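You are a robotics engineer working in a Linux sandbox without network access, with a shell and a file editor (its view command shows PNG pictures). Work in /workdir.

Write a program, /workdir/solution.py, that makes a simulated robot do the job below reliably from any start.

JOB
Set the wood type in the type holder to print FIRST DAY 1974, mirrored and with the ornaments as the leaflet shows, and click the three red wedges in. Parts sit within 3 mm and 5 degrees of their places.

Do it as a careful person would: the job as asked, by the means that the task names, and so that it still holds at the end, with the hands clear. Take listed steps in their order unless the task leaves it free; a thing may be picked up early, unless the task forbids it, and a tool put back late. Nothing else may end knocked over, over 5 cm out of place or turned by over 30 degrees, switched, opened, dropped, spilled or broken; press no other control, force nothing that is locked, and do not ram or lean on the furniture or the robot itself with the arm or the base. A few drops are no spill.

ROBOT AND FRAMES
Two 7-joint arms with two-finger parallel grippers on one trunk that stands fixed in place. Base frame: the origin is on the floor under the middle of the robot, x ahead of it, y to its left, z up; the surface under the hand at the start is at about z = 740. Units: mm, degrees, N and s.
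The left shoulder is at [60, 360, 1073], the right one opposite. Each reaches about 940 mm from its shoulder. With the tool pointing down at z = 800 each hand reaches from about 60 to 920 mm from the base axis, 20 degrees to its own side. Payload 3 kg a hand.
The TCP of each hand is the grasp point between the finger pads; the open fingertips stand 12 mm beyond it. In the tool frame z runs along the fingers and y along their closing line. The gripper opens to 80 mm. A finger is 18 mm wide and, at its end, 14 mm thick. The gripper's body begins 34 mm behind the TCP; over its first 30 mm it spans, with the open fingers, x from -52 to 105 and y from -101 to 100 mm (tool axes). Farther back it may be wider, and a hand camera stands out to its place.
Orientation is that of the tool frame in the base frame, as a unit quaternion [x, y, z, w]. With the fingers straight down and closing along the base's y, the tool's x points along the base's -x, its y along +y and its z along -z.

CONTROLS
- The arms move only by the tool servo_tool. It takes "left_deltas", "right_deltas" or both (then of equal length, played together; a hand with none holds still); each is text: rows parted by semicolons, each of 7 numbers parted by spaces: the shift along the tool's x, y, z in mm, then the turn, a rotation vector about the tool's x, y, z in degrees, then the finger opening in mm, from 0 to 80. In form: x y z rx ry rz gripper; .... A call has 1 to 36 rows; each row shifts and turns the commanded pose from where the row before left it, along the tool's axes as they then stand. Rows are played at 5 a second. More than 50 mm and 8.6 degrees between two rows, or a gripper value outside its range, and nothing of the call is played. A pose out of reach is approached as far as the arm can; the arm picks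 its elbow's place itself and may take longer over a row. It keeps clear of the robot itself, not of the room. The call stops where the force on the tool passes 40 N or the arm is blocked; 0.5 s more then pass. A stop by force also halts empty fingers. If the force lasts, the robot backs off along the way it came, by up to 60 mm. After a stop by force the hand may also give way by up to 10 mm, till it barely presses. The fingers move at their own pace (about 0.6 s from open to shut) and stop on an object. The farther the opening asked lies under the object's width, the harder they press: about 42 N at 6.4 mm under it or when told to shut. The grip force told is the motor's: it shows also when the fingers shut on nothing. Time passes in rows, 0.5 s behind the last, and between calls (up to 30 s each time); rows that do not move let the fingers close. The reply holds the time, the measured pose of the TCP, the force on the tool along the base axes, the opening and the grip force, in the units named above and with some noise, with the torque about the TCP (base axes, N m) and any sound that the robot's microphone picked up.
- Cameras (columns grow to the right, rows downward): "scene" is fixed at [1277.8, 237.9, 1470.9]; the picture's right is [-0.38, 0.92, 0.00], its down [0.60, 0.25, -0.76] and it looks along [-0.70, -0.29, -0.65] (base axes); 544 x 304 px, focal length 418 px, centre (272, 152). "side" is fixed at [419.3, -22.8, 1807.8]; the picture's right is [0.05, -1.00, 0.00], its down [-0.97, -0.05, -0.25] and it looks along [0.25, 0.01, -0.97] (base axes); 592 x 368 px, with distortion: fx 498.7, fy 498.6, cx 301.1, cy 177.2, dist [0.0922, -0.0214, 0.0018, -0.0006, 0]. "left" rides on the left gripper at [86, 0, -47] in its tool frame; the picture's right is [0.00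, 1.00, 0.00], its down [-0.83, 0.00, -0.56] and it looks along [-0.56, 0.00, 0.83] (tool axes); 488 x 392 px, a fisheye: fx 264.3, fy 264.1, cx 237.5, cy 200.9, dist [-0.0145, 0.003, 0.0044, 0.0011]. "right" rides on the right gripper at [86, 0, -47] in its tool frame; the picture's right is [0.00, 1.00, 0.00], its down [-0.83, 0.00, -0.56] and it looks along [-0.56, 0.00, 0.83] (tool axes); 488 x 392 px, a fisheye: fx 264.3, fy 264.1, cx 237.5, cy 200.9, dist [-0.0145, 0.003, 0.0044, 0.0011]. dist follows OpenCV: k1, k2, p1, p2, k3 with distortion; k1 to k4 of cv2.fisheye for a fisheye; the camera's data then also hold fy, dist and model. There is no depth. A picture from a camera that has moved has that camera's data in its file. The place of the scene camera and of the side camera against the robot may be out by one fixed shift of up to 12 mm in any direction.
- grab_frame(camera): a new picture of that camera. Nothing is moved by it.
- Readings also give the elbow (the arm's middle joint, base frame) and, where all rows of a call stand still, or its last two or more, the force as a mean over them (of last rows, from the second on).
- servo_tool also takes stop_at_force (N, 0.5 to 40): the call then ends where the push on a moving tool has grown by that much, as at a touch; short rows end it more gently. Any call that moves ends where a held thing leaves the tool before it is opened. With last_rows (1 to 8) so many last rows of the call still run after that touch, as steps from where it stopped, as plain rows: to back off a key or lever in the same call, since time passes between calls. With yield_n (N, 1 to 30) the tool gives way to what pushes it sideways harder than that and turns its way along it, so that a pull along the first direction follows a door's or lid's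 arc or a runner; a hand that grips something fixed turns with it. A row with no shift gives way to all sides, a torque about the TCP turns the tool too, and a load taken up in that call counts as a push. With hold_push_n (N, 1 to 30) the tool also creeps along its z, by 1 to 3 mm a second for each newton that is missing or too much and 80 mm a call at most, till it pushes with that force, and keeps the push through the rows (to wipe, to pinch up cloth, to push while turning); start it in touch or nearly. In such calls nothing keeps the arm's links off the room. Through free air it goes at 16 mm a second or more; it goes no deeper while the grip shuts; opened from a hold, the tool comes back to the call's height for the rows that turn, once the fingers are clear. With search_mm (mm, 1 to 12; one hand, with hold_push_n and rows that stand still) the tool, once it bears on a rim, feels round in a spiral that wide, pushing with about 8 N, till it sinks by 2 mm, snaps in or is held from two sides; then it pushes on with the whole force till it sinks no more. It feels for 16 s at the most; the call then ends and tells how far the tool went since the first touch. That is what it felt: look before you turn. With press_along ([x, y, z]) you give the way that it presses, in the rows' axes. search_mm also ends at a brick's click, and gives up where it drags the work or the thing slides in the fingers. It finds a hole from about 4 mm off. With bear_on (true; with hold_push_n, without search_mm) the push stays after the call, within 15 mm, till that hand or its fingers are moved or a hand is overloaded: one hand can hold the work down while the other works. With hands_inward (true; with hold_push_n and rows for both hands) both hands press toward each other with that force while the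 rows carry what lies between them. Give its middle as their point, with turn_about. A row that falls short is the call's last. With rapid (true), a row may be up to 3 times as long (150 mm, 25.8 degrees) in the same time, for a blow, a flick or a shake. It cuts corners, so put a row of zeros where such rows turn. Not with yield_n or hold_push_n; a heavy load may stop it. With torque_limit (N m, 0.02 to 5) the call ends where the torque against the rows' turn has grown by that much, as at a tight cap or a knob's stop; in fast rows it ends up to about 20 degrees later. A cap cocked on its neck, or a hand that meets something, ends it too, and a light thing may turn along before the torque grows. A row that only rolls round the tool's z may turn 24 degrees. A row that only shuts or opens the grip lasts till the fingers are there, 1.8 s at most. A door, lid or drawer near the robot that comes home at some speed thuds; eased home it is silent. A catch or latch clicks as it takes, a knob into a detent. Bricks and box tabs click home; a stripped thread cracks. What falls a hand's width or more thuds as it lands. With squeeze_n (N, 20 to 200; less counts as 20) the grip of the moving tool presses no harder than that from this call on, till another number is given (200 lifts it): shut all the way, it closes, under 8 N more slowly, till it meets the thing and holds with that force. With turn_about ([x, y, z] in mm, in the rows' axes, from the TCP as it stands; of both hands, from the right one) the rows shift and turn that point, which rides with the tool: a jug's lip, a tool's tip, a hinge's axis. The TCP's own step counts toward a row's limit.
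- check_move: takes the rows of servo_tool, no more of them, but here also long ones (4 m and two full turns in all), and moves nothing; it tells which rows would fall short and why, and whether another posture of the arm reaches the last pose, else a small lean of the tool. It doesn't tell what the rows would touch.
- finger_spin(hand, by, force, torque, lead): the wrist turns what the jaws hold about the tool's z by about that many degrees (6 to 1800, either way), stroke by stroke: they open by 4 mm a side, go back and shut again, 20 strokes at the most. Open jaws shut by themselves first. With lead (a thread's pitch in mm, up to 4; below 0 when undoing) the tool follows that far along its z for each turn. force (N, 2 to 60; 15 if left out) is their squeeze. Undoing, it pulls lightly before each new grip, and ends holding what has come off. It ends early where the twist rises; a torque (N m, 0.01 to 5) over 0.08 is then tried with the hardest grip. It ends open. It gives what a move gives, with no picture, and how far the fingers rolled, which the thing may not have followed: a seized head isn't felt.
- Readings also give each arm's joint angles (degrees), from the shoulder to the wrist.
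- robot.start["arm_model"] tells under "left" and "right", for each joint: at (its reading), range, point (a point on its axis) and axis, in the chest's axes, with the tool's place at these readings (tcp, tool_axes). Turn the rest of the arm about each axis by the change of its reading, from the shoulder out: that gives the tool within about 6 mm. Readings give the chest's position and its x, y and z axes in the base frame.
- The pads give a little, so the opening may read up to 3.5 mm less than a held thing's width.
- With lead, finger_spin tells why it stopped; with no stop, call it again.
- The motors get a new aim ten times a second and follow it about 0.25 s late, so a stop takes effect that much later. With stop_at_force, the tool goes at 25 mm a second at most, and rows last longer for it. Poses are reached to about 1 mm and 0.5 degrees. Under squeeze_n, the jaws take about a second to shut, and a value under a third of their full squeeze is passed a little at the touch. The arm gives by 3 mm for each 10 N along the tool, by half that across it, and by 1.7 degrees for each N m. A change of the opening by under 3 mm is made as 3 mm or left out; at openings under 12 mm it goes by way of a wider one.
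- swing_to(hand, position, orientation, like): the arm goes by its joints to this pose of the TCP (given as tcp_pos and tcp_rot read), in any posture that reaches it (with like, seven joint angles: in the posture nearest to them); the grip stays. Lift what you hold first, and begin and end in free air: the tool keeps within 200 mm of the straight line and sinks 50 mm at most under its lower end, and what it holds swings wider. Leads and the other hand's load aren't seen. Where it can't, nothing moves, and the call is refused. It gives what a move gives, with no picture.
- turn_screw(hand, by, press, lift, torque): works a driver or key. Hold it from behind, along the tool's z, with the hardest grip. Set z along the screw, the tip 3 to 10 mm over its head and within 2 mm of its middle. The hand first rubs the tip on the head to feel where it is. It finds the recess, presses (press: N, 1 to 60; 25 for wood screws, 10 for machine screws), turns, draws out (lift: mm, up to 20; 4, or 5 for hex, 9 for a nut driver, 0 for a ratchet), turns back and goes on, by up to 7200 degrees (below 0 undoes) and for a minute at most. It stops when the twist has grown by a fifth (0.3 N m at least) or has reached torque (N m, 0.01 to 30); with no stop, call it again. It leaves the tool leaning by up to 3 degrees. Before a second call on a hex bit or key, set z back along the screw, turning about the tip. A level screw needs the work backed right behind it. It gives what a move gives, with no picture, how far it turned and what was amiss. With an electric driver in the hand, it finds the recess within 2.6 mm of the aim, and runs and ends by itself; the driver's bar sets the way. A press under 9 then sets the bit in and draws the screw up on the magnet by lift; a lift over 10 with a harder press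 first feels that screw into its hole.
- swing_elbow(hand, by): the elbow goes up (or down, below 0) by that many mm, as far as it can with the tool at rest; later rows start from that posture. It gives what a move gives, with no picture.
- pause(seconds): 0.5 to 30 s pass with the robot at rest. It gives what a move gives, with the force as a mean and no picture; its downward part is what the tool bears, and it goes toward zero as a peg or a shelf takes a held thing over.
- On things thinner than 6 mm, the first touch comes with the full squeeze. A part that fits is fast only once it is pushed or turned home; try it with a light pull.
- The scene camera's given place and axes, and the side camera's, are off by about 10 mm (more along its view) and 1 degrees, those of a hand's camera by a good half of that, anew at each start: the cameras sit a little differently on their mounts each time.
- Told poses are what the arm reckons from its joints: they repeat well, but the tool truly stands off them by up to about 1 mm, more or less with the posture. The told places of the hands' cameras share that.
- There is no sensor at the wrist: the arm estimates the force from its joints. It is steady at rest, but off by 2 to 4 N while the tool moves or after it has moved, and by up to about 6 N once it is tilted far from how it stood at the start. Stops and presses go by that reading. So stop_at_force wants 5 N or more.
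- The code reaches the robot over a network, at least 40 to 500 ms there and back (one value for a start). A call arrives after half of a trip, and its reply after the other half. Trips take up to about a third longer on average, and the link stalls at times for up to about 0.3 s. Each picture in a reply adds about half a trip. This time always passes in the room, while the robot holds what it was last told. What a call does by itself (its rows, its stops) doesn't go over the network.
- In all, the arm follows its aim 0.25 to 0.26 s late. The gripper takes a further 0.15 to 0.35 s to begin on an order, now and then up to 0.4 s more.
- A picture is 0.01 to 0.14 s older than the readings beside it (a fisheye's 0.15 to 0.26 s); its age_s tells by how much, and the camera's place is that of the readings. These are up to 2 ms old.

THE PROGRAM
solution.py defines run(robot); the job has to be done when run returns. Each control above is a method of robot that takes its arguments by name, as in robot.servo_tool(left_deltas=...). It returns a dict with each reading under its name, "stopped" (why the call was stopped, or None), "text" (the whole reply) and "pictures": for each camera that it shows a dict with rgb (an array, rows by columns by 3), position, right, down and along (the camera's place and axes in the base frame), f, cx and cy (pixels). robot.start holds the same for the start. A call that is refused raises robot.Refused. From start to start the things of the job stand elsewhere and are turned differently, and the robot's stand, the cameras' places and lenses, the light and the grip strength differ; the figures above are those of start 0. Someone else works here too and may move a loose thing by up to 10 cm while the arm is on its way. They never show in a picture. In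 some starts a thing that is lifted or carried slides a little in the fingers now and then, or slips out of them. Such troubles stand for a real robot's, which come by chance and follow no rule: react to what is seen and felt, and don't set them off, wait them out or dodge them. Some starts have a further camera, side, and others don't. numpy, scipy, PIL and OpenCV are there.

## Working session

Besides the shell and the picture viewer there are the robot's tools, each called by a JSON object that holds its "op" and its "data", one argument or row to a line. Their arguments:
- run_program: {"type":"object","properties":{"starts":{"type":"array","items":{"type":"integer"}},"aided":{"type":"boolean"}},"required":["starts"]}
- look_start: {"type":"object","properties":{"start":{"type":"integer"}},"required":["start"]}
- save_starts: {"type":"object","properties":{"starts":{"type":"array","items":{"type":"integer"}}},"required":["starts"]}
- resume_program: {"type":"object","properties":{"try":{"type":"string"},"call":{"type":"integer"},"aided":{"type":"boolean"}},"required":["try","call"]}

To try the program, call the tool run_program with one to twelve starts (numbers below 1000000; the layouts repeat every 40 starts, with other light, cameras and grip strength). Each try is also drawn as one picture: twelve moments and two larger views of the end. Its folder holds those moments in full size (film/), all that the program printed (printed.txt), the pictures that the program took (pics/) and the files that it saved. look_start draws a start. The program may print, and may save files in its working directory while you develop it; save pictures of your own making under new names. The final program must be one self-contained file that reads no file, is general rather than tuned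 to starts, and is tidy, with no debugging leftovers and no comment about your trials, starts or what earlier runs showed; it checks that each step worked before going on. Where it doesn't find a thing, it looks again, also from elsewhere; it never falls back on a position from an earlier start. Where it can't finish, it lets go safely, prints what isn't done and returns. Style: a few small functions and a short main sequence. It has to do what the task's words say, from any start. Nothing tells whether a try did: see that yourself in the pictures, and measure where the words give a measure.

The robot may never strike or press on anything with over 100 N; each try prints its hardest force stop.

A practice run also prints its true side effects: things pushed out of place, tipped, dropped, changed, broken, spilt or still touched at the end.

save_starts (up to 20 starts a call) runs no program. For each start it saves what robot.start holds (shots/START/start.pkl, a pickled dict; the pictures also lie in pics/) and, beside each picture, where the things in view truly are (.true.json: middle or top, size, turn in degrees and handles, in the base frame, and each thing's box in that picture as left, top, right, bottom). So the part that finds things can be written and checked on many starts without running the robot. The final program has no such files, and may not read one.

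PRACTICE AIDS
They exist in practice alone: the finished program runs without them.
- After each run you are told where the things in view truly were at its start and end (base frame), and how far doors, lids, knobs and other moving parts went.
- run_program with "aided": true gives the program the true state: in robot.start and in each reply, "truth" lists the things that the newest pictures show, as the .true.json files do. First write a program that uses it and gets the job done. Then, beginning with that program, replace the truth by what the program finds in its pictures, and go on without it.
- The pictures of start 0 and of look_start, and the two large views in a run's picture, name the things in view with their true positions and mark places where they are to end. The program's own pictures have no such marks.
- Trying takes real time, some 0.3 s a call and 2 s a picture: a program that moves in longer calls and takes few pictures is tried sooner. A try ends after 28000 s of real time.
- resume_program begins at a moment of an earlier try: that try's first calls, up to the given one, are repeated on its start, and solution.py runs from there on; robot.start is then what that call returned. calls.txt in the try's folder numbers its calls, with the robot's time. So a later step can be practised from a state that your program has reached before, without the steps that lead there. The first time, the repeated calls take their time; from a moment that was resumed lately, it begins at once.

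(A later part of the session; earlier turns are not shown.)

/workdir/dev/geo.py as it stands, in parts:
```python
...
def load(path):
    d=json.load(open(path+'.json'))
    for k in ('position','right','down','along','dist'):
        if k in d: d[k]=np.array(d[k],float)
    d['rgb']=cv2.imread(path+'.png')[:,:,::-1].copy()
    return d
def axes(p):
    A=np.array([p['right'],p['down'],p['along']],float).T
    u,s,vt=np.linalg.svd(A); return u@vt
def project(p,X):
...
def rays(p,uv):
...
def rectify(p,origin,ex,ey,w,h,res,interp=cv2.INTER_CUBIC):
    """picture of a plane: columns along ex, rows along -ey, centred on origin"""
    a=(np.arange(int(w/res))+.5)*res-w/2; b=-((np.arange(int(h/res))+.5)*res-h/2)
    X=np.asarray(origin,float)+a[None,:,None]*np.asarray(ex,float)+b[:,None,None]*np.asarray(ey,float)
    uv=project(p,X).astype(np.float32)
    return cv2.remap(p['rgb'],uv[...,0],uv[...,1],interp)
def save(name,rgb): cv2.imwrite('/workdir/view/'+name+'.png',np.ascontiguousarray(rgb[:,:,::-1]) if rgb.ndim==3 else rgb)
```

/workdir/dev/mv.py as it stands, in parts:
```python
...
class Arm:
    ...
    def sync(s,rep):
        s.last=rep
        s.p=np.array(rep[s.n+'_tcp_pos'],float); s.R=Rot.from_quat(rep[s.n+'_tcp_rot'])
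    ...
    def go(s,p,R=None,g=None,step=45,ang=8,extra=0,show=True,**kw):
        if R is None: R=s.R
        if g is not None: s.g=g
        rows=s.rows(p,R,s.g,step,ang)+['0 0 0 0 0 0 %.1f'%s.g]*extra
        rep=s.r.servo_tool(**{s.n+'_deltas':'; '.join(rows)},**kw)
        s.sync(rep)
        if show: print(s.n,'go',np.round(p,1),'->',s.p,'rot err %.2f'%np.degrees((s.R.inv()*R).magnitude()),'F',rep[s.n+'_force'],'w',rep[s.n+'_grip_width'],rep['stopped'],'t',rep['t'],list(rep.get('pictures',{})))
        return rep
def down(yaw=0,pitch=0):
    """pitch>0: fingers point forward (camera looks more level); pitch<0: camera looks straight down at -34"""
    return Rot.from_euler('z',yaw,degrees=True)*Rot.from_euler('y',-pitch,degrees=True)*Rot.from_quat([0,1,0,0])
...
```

View /workdir/runs/004_start0/film.png

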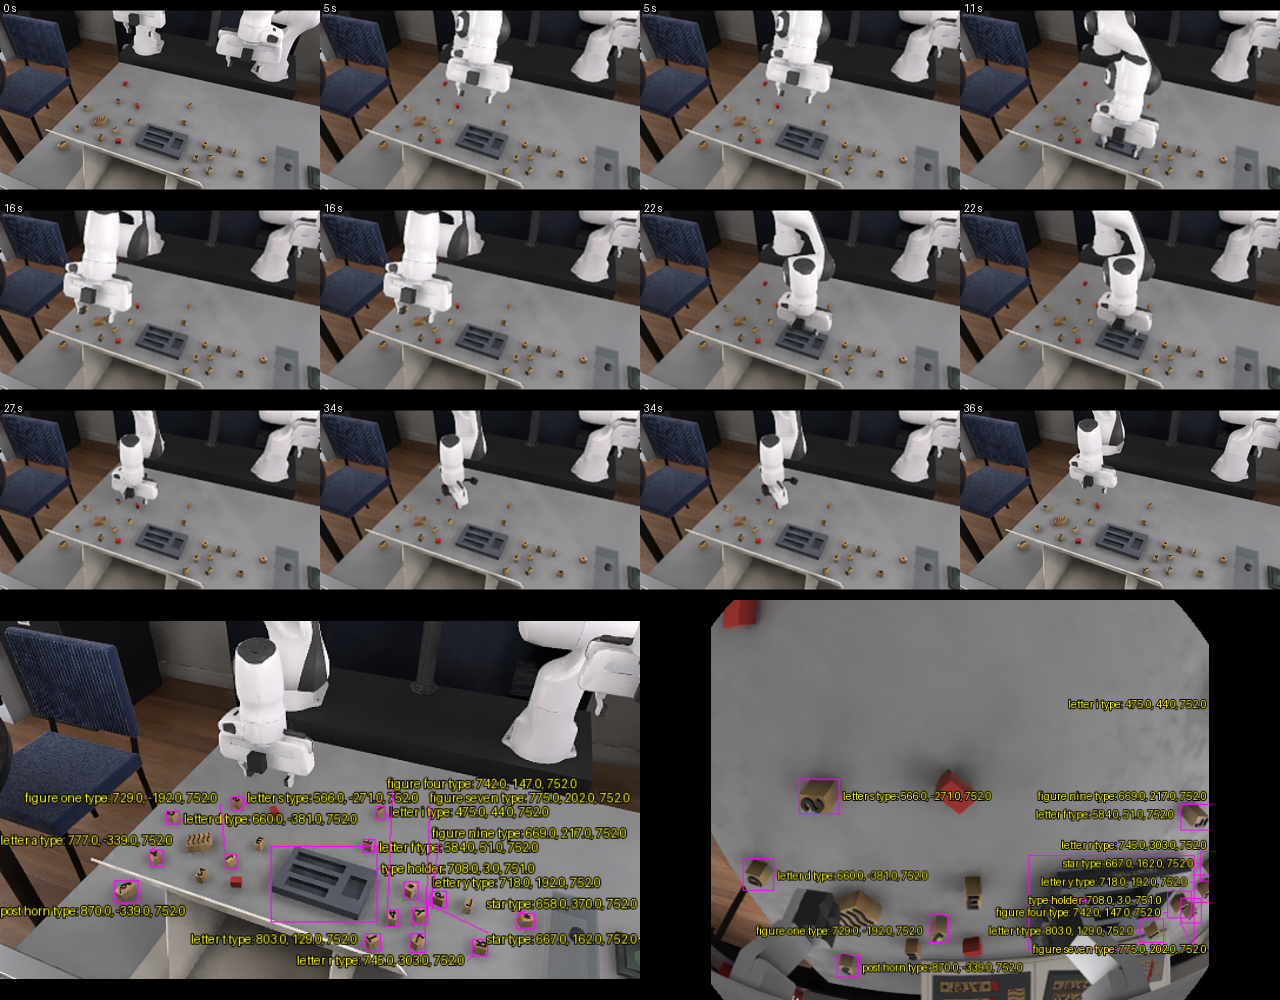

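```bash
cd /workdir; cat > dev/sheet.py <<'E'
import sys,cv2,numpy as np,glob
# usage: sheet.py out scale cols rot180 files...
out,sc,cols,rot=sys.argv[1],float(sys.argv[2]),int(sys.argv[3]),int(sys.argv[4])
ims=[]
for f in sys.argv[5:]:
    im=cv2.imread(f)
    if rot: im=im[::-1,::-1]
    im=cv2.resize(im,None,fx=sc,fy=sc,interpolation=cv2.INTER_CUBIC if sc>1 else cv2.INTER_AREA)
    cv2.putText(im,f.split('/')[-1][:-4],(5,16),0,.5,(0,255,255),1); ims.append(im)
h=max(i.shape[0] for i in ims); w=max(i.shape[1] for i in ims)
ims=[cv2.copyMakeBorder(i,0,h-i.shape[0],0,w-i.shape[1],0) for i in ims]
while len(ims)%cols: ims.append(np.zeros_like(ims[0]))
cv2.imwrite('/workdir/view/'+out+'.png',np.vstack([np.hstack(ims[i:i+cols]) for i in range(0,len(ims),cols)]))
E
P=runs/004_start0/pics; python3 dev/sheet.py a 1.9 2 1 $P/004_right.png $P/006_right.png $P/008_right.png $P/017_right.png;  python3 dev/sheet.py b 1.3 3 0 $P/02*_right.png $P/03*_right.png
```

```text
(no output)
```

View /workdir/view/a.png

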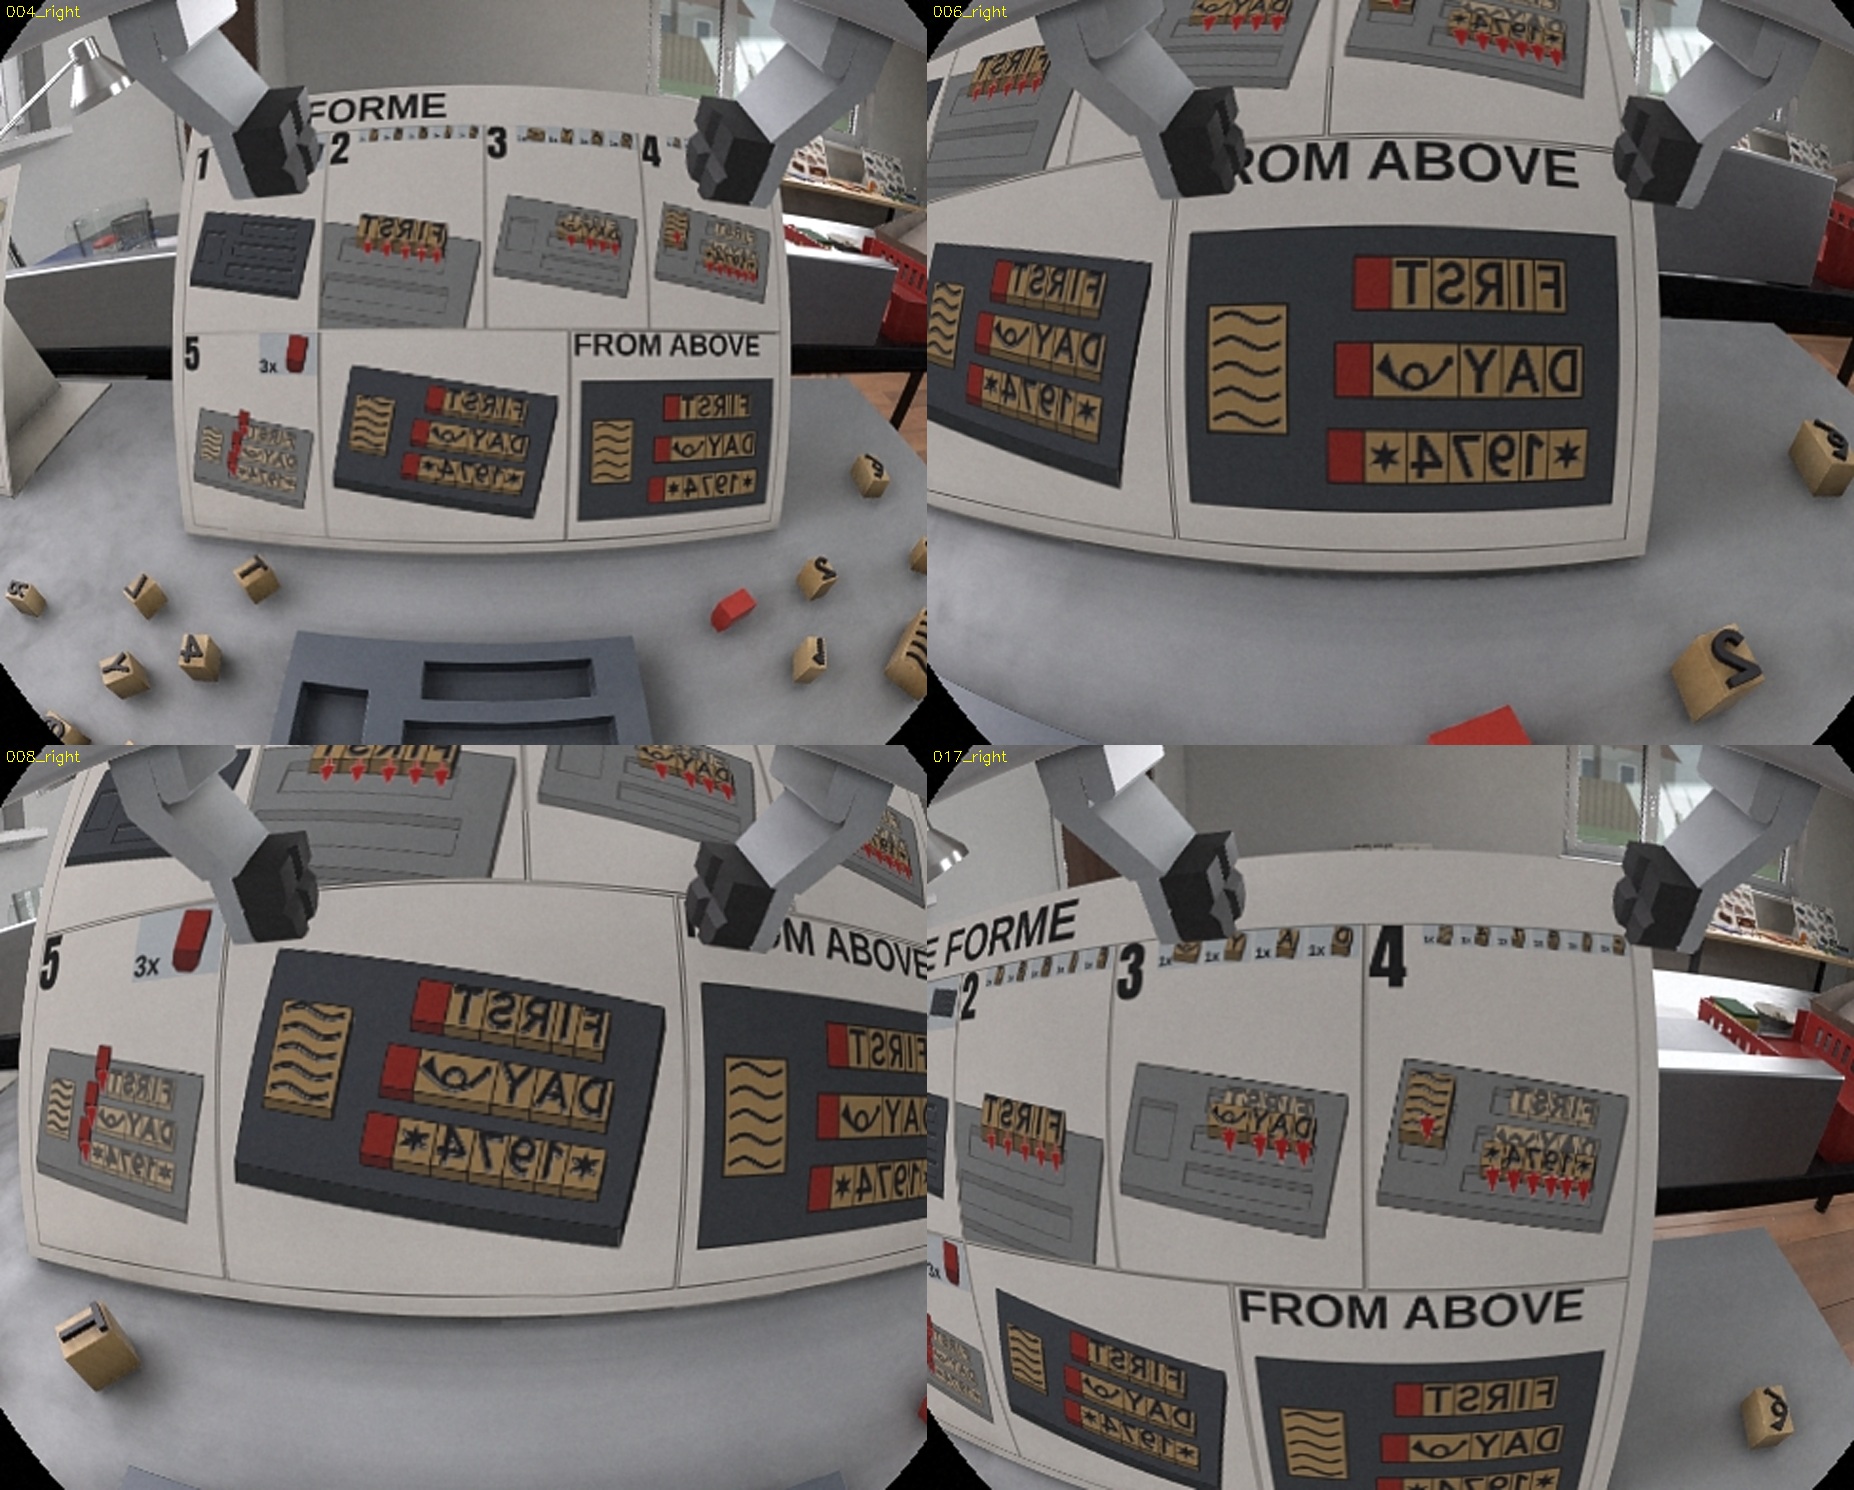

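View /workdir/view/b.png

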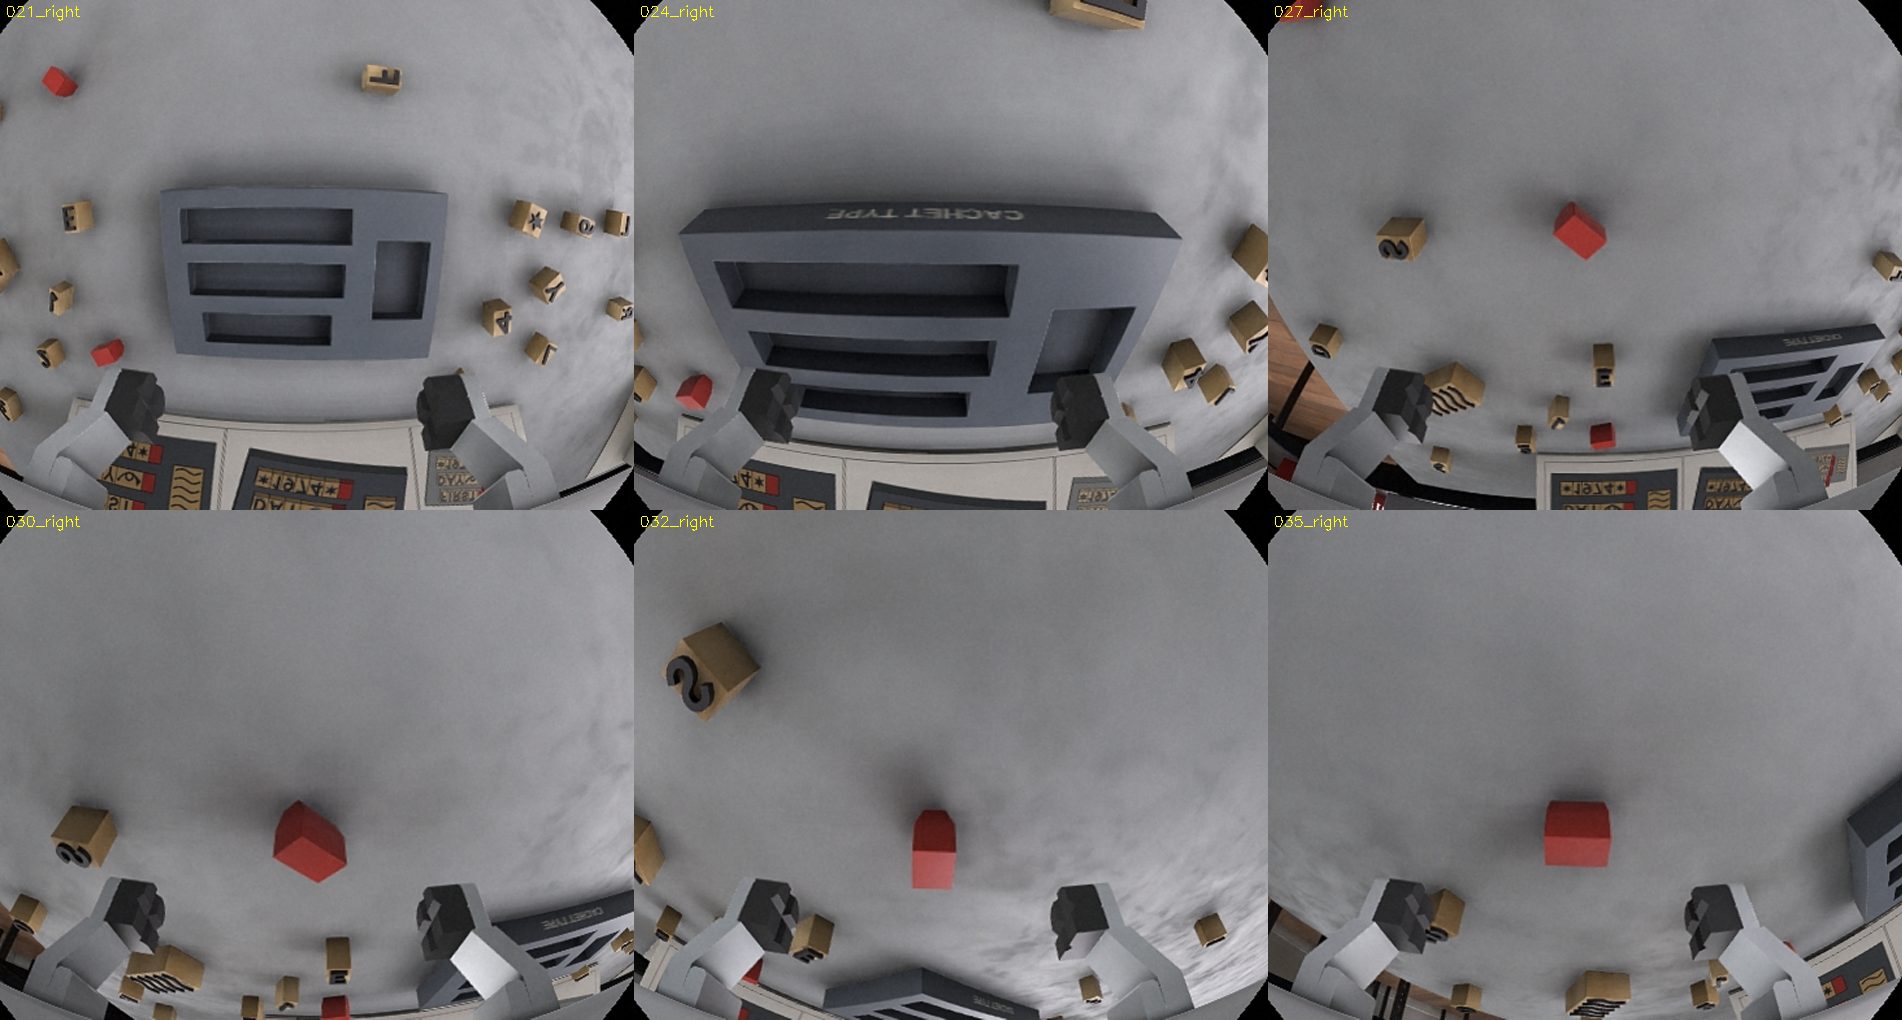

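```bash
cd /workdir/dev; cat > t2.py <<'E'
from geo import *
p=load('/workdir/runs/004_start0/pics/006_right')
# corners in sheet (1.9x, rot180), offset 927
c=np.array([[1191-927,233],[1615-927,237],[1611-927,503],[1189-927,501]],float)
uv=np.array([487,391])-((c+.5)/1.9-.5)
d=rays(p,uv)@axes(p); n=d[:,:2]/d[:,2:]
H=cv2.getPerspectiveTransform(np.float32([[-88,56],[88,56],[88,-56],[-88,-56]]),np.float32(n))
res=.1
a=(np.arange(1860)+.5)*res-93; b=-((np.arange(1220)+.5)*res-61)
A,B=np.meshgrid(a,b); q=np.stack([A,B,np.ones_like(A)],-1)@H.T
q=q/q[...,2:]
X=p['position']+q@axes(p).T*100
m=project(p,X).astype(np.float32)
im=cv2.remap(p['rgb'],m[...,0],m[...,1],cv2.INTER_CUBIC)
im=np.clip(im*1.6,0,255).astype(np.uint8)
for x in range(-90,91,10):
    cv2.line(im,(int((x+93)*10),0),(int((x+93)*10),25),(0,255,0),1); cv2.putText(im,str(x),(int((x+93)*10)-12,40),0,.5,(0,120,0),1)
for y in range(-60,61,10):
    cv2.line(im,(0,int((61-y)*10)),(25,int((61-y)*10)),(0,255,0),1); cv2.putText(im,str(y),(20,int((61-y)*10)),0,.5,(0,120,0),1)
save('a',im)
p=load('/workdir/runs/004_start0/pics/021_right')
ya=np.radians(-91); ex=np.array([np.cos(ya),np.sin(ya),0]); ey=np.array([-np.sin(ya),np.cos(ya),0])
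im=rectify(p,[708,3,762],ex,ey,200,140,.125)
save('b',np.clip(im*1.7,0,255).astype(np.uint8))
E
python3 t2.py
```

```text
(no output)
```

View /workdir/view/a.png

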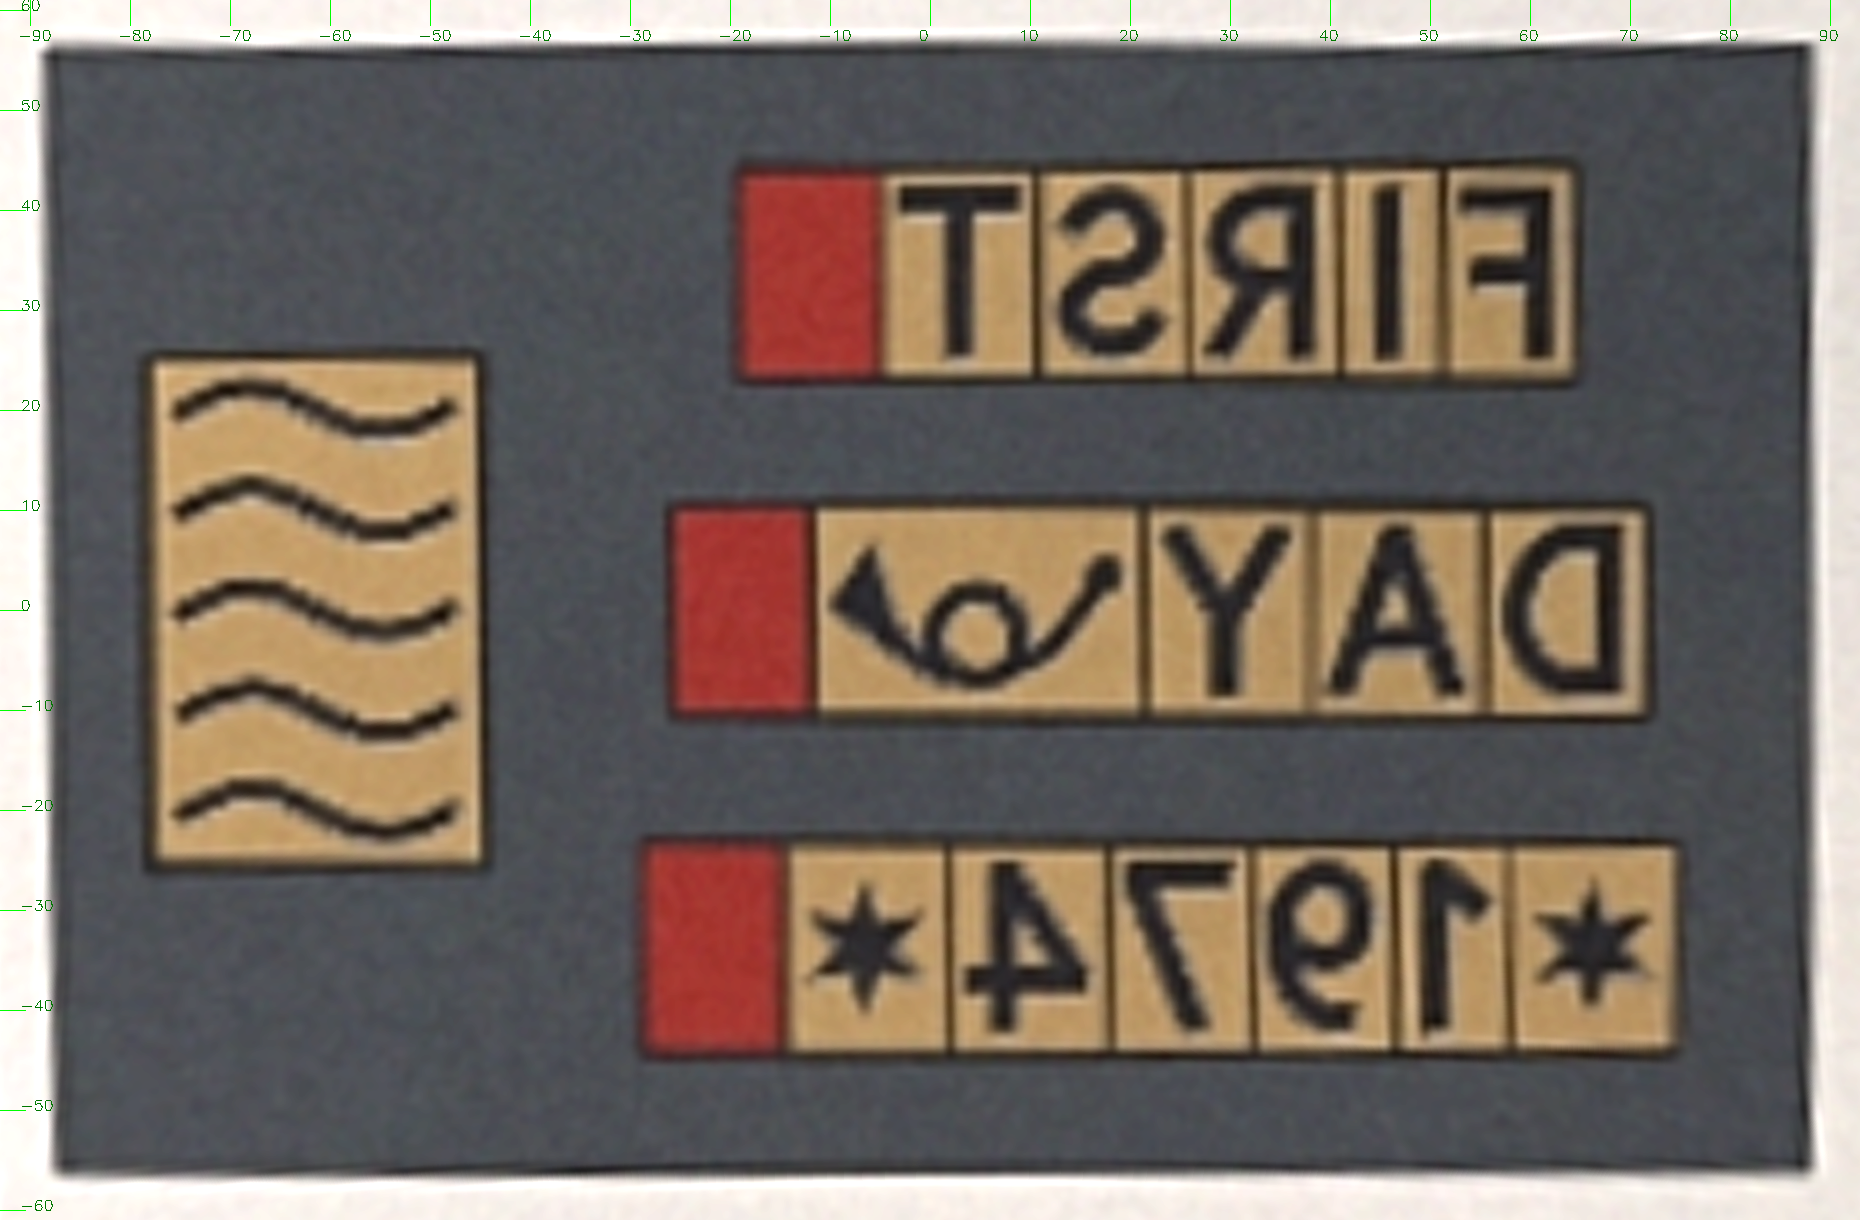

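View /workdir/view/b.png

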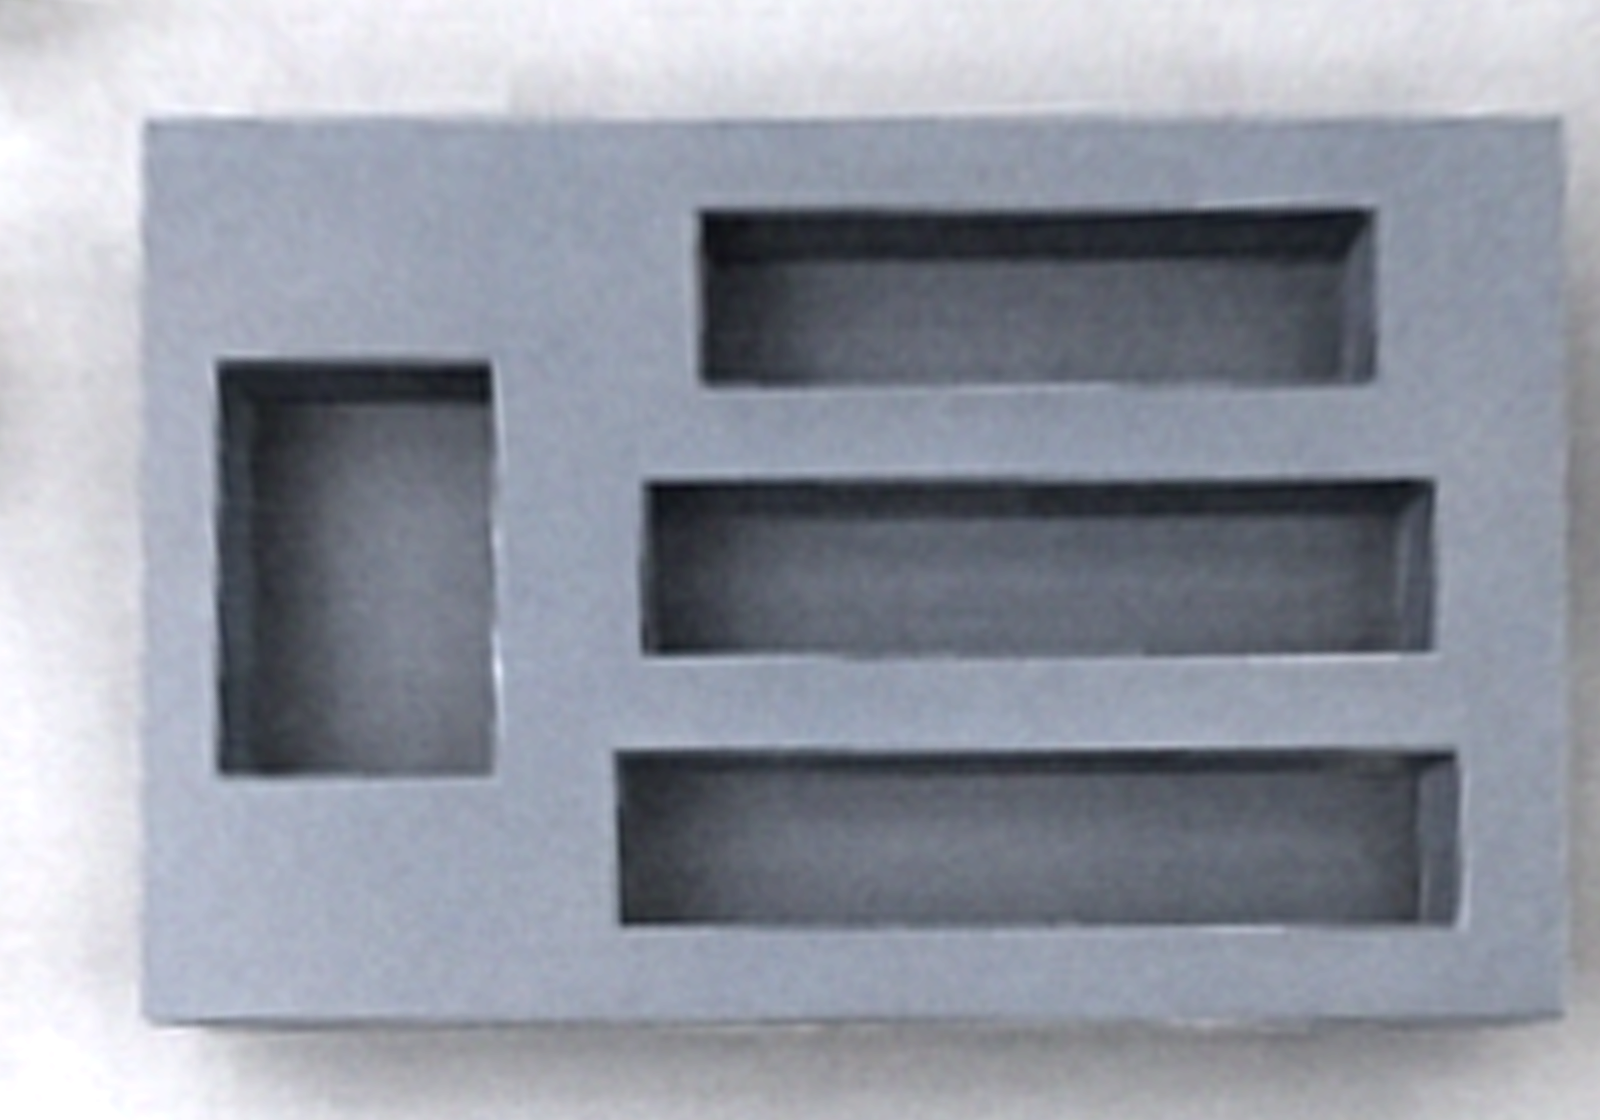

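```bash
cd /workdir; cat >> dev/mv.py <<'E'
import pickle
LOG=[]
def snap(arm,tag='',cam=None):
    g=arm.r.grab_frame(camera=cam or arm.n); p=g['pictures'][cam or arm.n]
    LOG.append(dict(tag=tag,pic=p,hand=arm.n,rep={k:v for k,v in arm.last.items() if k not in('pictures',)},truth=g.get('truth')))
    return p
def dump(): pickle.dump(LOG,open('log.pkl','wb'))
E
cat > solution.py <<'E'
import sys; sys.path.insert(0,'/workdir/dev')
from mv import *
def run(robot):
    R=Arm(robot,'right'); L=Arm(robot,'left')
    for A,B,sg in ((R,L,1),(L,R,-1)):
        B.go([400,450*sg,1050],down(),extra=1)
        A.go([650,0,950],down())
        for p,y,pt in [((680,0,900),0,0),((690,0,820),0,0),((710,0,880),90,0),((710,0,800),90,0),((710,0,880),-90,0),((710,0,800),-90,0),((700,0,860),-45,-20),((700,0,860),45,-20),((700,0,830),0,20)]:
            A.go(p,down(y,pt),extra=2); snap(A,'holder')
        A.go([600,0,900],down(),extra=2)
        for g in (50,30,21,10,0):
            A.go(A.p,None,g,extra=6); snap(A,'fingers')
        for d in ([.3,0,0],[.3,0,0],[0,.3,0],[0,-.3,0],[0,0,.3],[0,0,0],[-1,0,0],[0,0,0],[0,.1,0],[0,.1,0],[0,.1,0],[0,0,0]):
            rep=robot.servo_tool(**{A.n+'_deltas':'%f %f %f 0 0 0 0; 0 0 0 0 0 0 0; 0 0 0 0 0 0 0'%tuple(d)}); print(d,rep[A.n+'_tcp_pos'],rep[A.n+'_tcp_rot'],rep[A.n+'_force'],rep['t'])
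        A.sync(rep)
        A.go([500,-250*sg,1000],down(),80)
    print(robot.check_move(left_deltas='-400 0 200 0 0 0 80')['text'])
    print(robot.check_move(left_deltas='-200 0 200 0 0 0 80'))
    print(robot.check_move(left_deltas='0 0 0 0 0 170 80; 0 0 0 0 0 170 80')['text'])
    dump()
E
```

```text
(no output)
```

{"op": "run_program", "data": {
  "starts": [0]
}}

```text
start 0: the program ran to its end; ended at 125 s after 91 calls; force stops 0; side effects: none; picture: runs/005_start0/film.png
truly, at the start (base frame, mm): type holder middle [708.0, 3.0, 751.0], turned -91.0 degrees; letter f type middle [584.0, 51.0, 752.0], turned -4.0 degrees; letter i type middle [475.0, 44.0, 752.0], turned -118.0 degrees; letter r type middle [745.0, 303.0, 752.0], turned 5.0 degrees; letter s type middle [566.0, -271.0, 752.0], turned -5.0 degrees; letter t type middle [803.0, 129.0, 752.0], turned -130.0 degrees; letter d type middle [660.0, -381.0, 752.0], turned -9.0 degrees; letter a type middle [777.0, -339.0, 752.0], turned -36.0 degrees; letter y type middle [718.0, 192.0, 752.0], turned -141.0 degrees; post horn type middle [870.0, -339.0, 752.0], turned -11.0 degrees; star type middle [658.0, 370.0, 752.0], turned -152.0 degrees; figure one type middle [729.0, -192.0, 752.0], turned 69.0 degrees; figure nine type middle [669.0, 217.0, 752.0], turned 168.0 degrees; figure seven type middle [775.0, 202.0, 752.0], turned 65.0 degrees; figure four type middle [742.0, 147.0, 752.0], turned -80.0 degrees; star type middle [667.0, 162.0, 752.0], turned -108.0 degrees
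truly, at the end (base frame, mm): type holder middle [708.0, 3.0, 751.0], turned -91.0 degrees; letter f type middle [584.0, 51.0, 752.0], turned -4.0 degrees; letter i type middle [475.0, 44.0, 752.0], turned -118.0 degrees; letter r type middle [745.0, 303.0, 752.0], turned 5.0 degrees; letter s type middle [566.0, -271.0, 752.0], turned -5.0 degrees; letter t type middle [803.0, 129.0, 752.0], turned -130.0 degrees; letter d type middle [660.0, -381.0, 752.0], turned -9.0 degrees; letter a type middle [777.0, -339.0, 752.0], turned -36.0 degrees; letter y type middle [718.0, 192.0, 752.0], turned -141.0 degrees; post horn type middle [870.0, -339.0, 752.0], turned -11.0 degrees; star type middle [658.0, 370.0, 752.0], turned -152.0 degrees; figure one type middle [729.0, -192.0, 752.0], turned 69.0 degrees; figure nine type middle [669.0, 217.0, 752.0], turned 168.0 degrees; figure seven type middle [775.0, 202.0, 752.0], turned 65.0 degrees; figure four type middle [742.0, 147.0, 752.0], turned -80.0 degrees; star type middle [667.0, 162.0, 752.0], turned -108.0 degrees
000e-01 8.600e+02] rot err 0.23 F [0.2, 0.1, 0.0] w 79.9 None t 86.8 []
left go [700   0 860] -> [698.8   1.4 860.1] rot err 86.17 F [-0.2, -0.3, 0.3] w 79.9 None t 88.0 []
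left go [700   0 830] -> [699.7   0.  829.9] rot err 0.35 F [0.1, 1.7, 0.0] w 79.9 None t 91.1 []
left go [600   0 900] -> [5.996e+02 6.000e-01 8.999e+02] rot err 0.34 F [0.3, 0.7, 0.9] w 79.9 None t 93.1 []
left go [5.996e+02 6.000e-01 8.999e+02] -> [5.996e+02 7.000e-01 8.999e+02] rot err 0.11 F [0.5, 0.4, 0.7] w 50.0 None t 95.6 []
left go [5.996e+02 7.000e-01 8.999e+02] -> [5.996e+02 7.000e-01 8.999e+02] rot err 0.00 F [0.4, 0.5, 0.7] w 29.9 None t 98.3 []
left go [5.996e+02 7.000e-01 8.999e+02] -> [5.996e+02 7.000e-01 8.999e+02] rot err 0.00 F [0.3, 0.6, 0.7] w 20.9 None t 101.1 []
left go [5.996e+02 7.000e-01 8.999e+02] -> [5.996e+02 7.000e-01 8.999e+02] rot err 0.00 F [0.5, 0.6, 0.6] w 10.1 None t 103.9 []
left go [5.996e+02 7.000e-01 8.999e+02] -> [5.996e+02 6.000e-01 8.999e+02] rot err 0.00 F [0.5, 0.5, 0.6] w 0.0 None t 106.6 []
[0.3, 0, 0] [599.6, 0.7, 899.9] [0.002, 1.0, -0.002, 0.0] [0.5, 0.4, 0.6] 108.1
[0.3, 0, 0] [599.6, 0.7, 899.9] [0.002, 1.0, -0.002, 0.0] [0.4, 0.4, 0.5] 109.4
[0, 0.3, 0] [599.6, 0.6, 899.9] [0.002, 1.0, -0.002, 0.0] [0.3, 0.6, 0.7] 110.7
[0, -0.3, 0] [599.6, 0.6, 899.9] [0.002, 1.0, -0.002, 0.0] [0.4, 0.6, 0.5] 112.0
[0, 0, 0.3] [599.6, 0.7, 899.9] [0.002, 1.0, -0.002, 0.0] [0.4, 0.7, 0.4] 113.2
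[0, 0, 0] [599.6, 0.7, 899.9] [0.002, 1.0, -0.002, 0.0] [0.3, 0.6, 0.5] 114.5
[-1, 0, 0] [600.4, 1.0, 899.5] [0.002, 1.0, -0.002, 0.0] [0.0, 0.4, 1.1] 115.8
[0, 0, 0] [600.4, 0.9, 899.6] [0.002, 1.0, -0.002, 0.0] [0.1, 0.3, 0.9] 117.1
[0, 0.1, 0] [600.4, 0.9, 899.6] [0.002, 1.0, -0.002, 0.0] [0.1, 0.3, 1.0] 118.4
[0, 0.1, 0] [600.4, 0.9, 899.6] [0.002, 1.0, -0.002, 0.0] [0.4, 0.4, 0.9] 119.6
[0, 0.1, 0] [600.4, 0.9, 899.6] [0.002, 1.0, -0.002, 0.0] [0.1, 0.4, 0.9] 120.9
[0, 0, 0] [600.4, 0.9, 899.6] [0.002, 1.0, -0.002, 0.0] [0.2, 0.3, 1.1] 122.2
left go [ 500  250 1000] -> [ 500.1  249.3 1000.7] rot err 0.23 F [-0.3, -0.2, 0.0] w 79.9 None t 124.3 []
left hand would fall short: row 1 (row 1: the arm is stretched; short by 47.0 mm and 0.0 degrees; no clear posture reaches the last pose from here)
{'stopped': None, 'text': 'every row is in reach', 'every row is in reach': '', 'pictures': {}}
left hand would fall short: row 2 (row 2: joint 2, 7 at its end (1 is at the shoulder); short by 1.0 mm and 65.0 degrees; another posture of the arm reaches the last pose)
```

```bash
cd /workdir; head -32 runs/005_start0/printed.txt; cd dev; cat > t3.py <<'E'
from geo import *
import pickle
L=pickle.load(open('/workdir/runs/005_start0/log.pkl','rb'))
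for e in L:
    h=e['hand']; p=e['pic']; r=e['rep']
    R=Rot.from_quat(r[h+'_tcp_rot']); t=np.array(r[h+'_tcp_pos'])
    A=R.inv().as_matrix()@axes(p)
    print(h,e['tag'],np.round(R.inv().apply(p['position']-t),1),np.round(A[:,2],4),np.round(A[:,0],4))
E
python3 t3.py; cd ..; python3 dev/sheet.py a 0.9 4 0 $(ls runs/005_start0/pics/*right.png | tail -n 14 | sed -n '2p;4p;6p;8p;11p;12p;13p;14p')
```

```text
left go [ 400  450 1050] -> [ 399.5  449.8 1050.6] rot err 0.11 F [-0.4, 1.0, -0.3] w 79.9 None t 2.2 []
right go [650   0 950] -> [ 6.502e+02 -2.000e-01  9.505e+02] rot err 0.26 F [0.4, 0.0, 0.1] w 79.9 None t 4.2 []
right go [680   0 900] -> [ 6.801e+02 -3.000e-01  8.998e+02] rot err 0.26 F [-0.1, 0.2, -0.8] w 79.9 None t 5.7 []
right go [690   0 820] -> [ 6.898e+02 -2.000e-01  8.199e+02] rot err 0.28 F [-0.4, 0.4, -1.0] w 79.9 None t 7.5 []
right go [710   0 880] -> [710.8  -0.  879.8] rot err 0.50 F [-0.2, 0.4, -1.0] w 79.9 None t 11.2 []
right go [710   0 800] -> [7.094e+02 4.000e-01 8.006e+02] rot err 0.14 F [0.3, 0.3, -0.3] w 79.9 None t 13.0 []
right go [710   0 880] -> [ 7.098e+02 -4.000e-01  8.804e+02] rot err 0.50 F [0.5, 0.7, -0.1] w 79.9 None t 19.0 []
right go [710   0 800] -> [ 7.099e+02 -1.000e-01  8.005e+02] rot err 0.37 F [-0.1, 1.4, 0.5] w 79.9 None t 20.8 []
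right go [700   0 860] -> [ 6.997e+02 -5.000e-01  8.596e+02] rot err 0.42 F [-0.2, 0.6, -0.7] w 79.9 None t 23.5 []
right go [700   0 860] -> [ 6.986e+02 -1.000e-01  8.594e+02] rot err 26.22 F [0.7, -0.6, -0.1] w 79.9 None t 26.3 []
right go [700   0 830] -> [ 7.000e+02 -7.000e-01  8.306e+02] rot err 0.27 F [-0.9, -0.1, 0.1] w 79.9 None t 29.1 []
right go [600   0 900] -> [6.000e+02 2.000e-01 9.001e+02] rot err 0.32 F [0.5, 1.1, 0.1] w 79.9 None t 31.1 []
right go [6.000e+02 2.000e-01 9.001e+02] -> [6.001e+02 2.000e-01 9.001e+02] rot err 0.00 F [0.6, 1.3, 0.0] w 50.0 None t 33.6 []
right go [6.001e+02 2.000e-01 9.001e+02] -> [6.000e+02 3.000e-01 9.001e+02] rot err 0.00 F [0.6, 1.1, 0.2] w 29.9 None t 36.3 []
right go [6.000e+02 3.000e-01 9.001e+02] -> [6.000e+02 2.000e-01 9.001e+02] rot err 0.00 F [0.5, 1.0, 0.1] w 20.9 None t 38.9 []
right go [6.000e+02 2.000e-01 9.001e+02] -> [6.001e+02 2.000e-01 9.001e+02] rot err 0.00 F [0.7, 1.1, -0.1] w 10.1 None t 41.6 []
right go [6.001e+02 2.000e-01 9.001e+02] -> [6.001e+02 2.000e-01 9.001e+02] rot err 0.00 F [0.7, 1.0, 0.0] w 0.0 None t 44.2 []
[0.3, 0, 0] [600.0, 0.2, 900.1] [-0.002, 1.0, -0.002, 0.0] [0.6, 1.3, 0.1] 45.7
[0.3, 0, 0] [600.1, 0.2, 900.1] [-0.002, 1.0, -0.002, 0.0] [0.5, 1.1, 0.0] 47.0
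[0, 0.3, 0] [600.1, 0.2, 900.1] [-0.002, 1.0, -0.002, 0.0] [0.6, 1.2, 0.1] 48.3
[0, -0.3, 0] [600.1, 0.2, 900.1] [-0.002, 1.0, -0.002, 0.0] [0.6, 1.2, 0.1] 49.6
[0, 0, 0.3] [600.1, 0.2, 900.1] [-0.002, 1.0, -0.002, 0.0] [0.6, 1.0, 0.1] 50.9
[0, 0, 0] [600.1, 0.2, 900.1] [-0.002, 1.0, -0.002, 0.0] [0.7, 1.1, 0.0] 52.2
[-1, 0, 0] [600.1, 0.2, 900.1] [-0.002, 1.0, -0.002, 0.0] [0.8, 1.1, -0.1] 53.5
[0, 0, 0] [600.0, 0.3, 900.1] [-0.002, 1.0, -0.002, 0.0] [0.6, 0.9, 0.0] 54.7
[0, 0.1, 0] [600.0, 0.3, 900.1] [-0.002, 1.0, -0.002, 0.0] [0.6, 1.1, 0.1] 56.0
[0, 0.1, 0] [601.1, 0.6, 899.4] [-0.002, 1.0, -0.002, 0.0] [-0.7, 0.7, -0.6] 57.4
[0, 0.1, 0] [601.1, 0.6, 899.4] [-0.002, 1.0, -0.002, 0.0] [-0.9, 0.5, -0.6] 58.6
[0, 0, 0] [601.1, 0.6, 899.4] [-0.002, 1.0, -0.002, 0.0] [-0.8, 0.4, -0.5] 59.9
right go [ 500 -250 1000] -> [ 499.6 -250.6 1000.3] rot err 0.23 F [0.9, 0.8, -0.3] w 79.9 None t 62.0 []
right go [ 400 -450 1050] -> [ 399.3 -449.1 1050.5] rot err 0.26 F [0.6, 2.2, -0.5] w 79.9 None t 64.1 []
left go [650   0 950] -> [ 6.494e+02 -6.000e-01  9.479e+02] rot err 0.16 F [-0.9, 0.4, 0.8] w 79.9 None t 67.3 []
right holder [ 86.1  -0.5 -48.2] [-0.563  -0.001   0.8265] [-2.e-03  1.e+00 -1.e-04]
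right holder [ 85.8   0.1 -47.8] [-0.563  -0.0026  0.8265] [-0.0017  1.      0.0019]
right holder [ 86.    0.1 -47.9] [-0.5611 -0.0017  0.8278] [-1.7e-03  1.0e+00  9.0e-04]
right holder [ 86.    0.1 -47.9] [-0.5614 -0.001   0.8276] [-2.0e-04  1.0e+00  1.1e-03]
right holder [ 85.7   0.1 -48.1] [-0.5632 -0.0015  0.8263] [-1.7e-03  1.0e+00  6.0e-04]
right holder [ 85.7  -0.3 -47.9] [-0.5628  0.001   0.8266] [ 1.0e-04  1.0e+00 -1.2e-03]
right holder [ 85.8  -0.1 -47.9] [-0.5632 -0.0011  0.8263] [-2.3e-03  1.0e+00 -3.0e-04]
right holder [ 86.4  -0.2 -47.8] [-0.5639 -0.002   0.8258] [-2.7e-03  1.0e+00  5.0e-04]
right holder [ 85.8  -0.5 -47.9] [-5.621e-01 -7.000e-04  8.270e-01] [9.0e-04 1.0e+00 1.4e-03]
right fingers [ 86.1  -0.1 -48. ] [-5.628e-01 -7.000e-04  8.266e-01] [-1.4e-03  1.0e+00 -1.0e-04]
right fingers [ 86.   -0.2 -48. ] [-5.628e-01 -7.000e-04  8.266e-01] [-1.4e-03  1.0e+00 -1.0e-04]
right fingers [ 86.   -0.1 -48. ] [-5.628e-01 -7.000e-04  8.266e-01] [-1.4e-03  1.0e+00 -1.0e-04]
right fingers [ 86.1  -0.1 -48. ] [-5.628e-01 -7.000e-04  8.266e-01] [-1.4e-03  1.0e+00 -1.0e-04]
right fingers [ 86.1  -0.1 -48. ] [-5.628e-01 -7.000e-04  8.266e-01] [-1.4e-03  1.0e+00 -1.0e-04]
left holder [ 86.6  -1.  -47.8] [-0.5636 -0.001   0.8261] [-1.7e-03  1.0e+00  1.0e-04]
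left holder [ 86.4  -1.5 -47.8] [-5.634e-01  3.000e-04  8.262e-01] [ 5.e-04  1.e+00 -0.e+00]
left holder [ 87.    0.6 -47.8] [-0.5613 -0.0011  0.8276] [-1.1e-03  1.0e+00  6.0e-04]
left holder [ 86.9   0.8 -47.6] [-0.5626  0.      0.8267] [2.e-04 1.e+00 1.e-04]
left holder [ 84.6  -0.8 -47.9] [-0.5628  0.0016  0.8266] [-8.0e-04  1.0e+00 -2.4e-03]
left holder [ 84.8  -0.6 -47.8] [-5.641e-01 -1.000e-04  8.257e-01] [-1.e-03  1.e+00 -5.e-04]
left holder [ 85.4  -1.3 -48. ] [-5.638e-01  3.000e-04  8.259e-01] [-0.0012  1.     -0.0012]
left holder [ 85.9  -1.1 -47.9] [-5.642e-01 -7.000e-04  8.257e-01] [-1.6e-03  1.0e+00 -2.0e-04]
left holder [ 86.3  -1.  -48.2] [-0.5617 -0.0014  0.8273] [-0.0024  1.      0.    ]
left fingers [ 86.6  -1.4 -47.7] [-0.5634 -0.0011  0.8262] [-7.e-04  1.e+00  9.e-04]
left fingers [ 86.6  -1.4 -47.7] [-0.5635 -0.0011  0.8261] [-7.e-04  1.e+00  9.e-04]
left fingers [ 86.6  -1.4 -47.7] [-0.5635 -0.0011  0.8261] [-7.e-04  1.e+00  9.e-04]
left fingers [ 86.6  -1.4 -47.7] [-0.5635 -0.0011  0.8261] [-7.e-04  1.e+00  9.e-04]
left fingers [ 86.6  -1.3 -47.7] [-0.5635 -0.001   0.8261] [-7.e-04  1.e+00  8.e-04]
```

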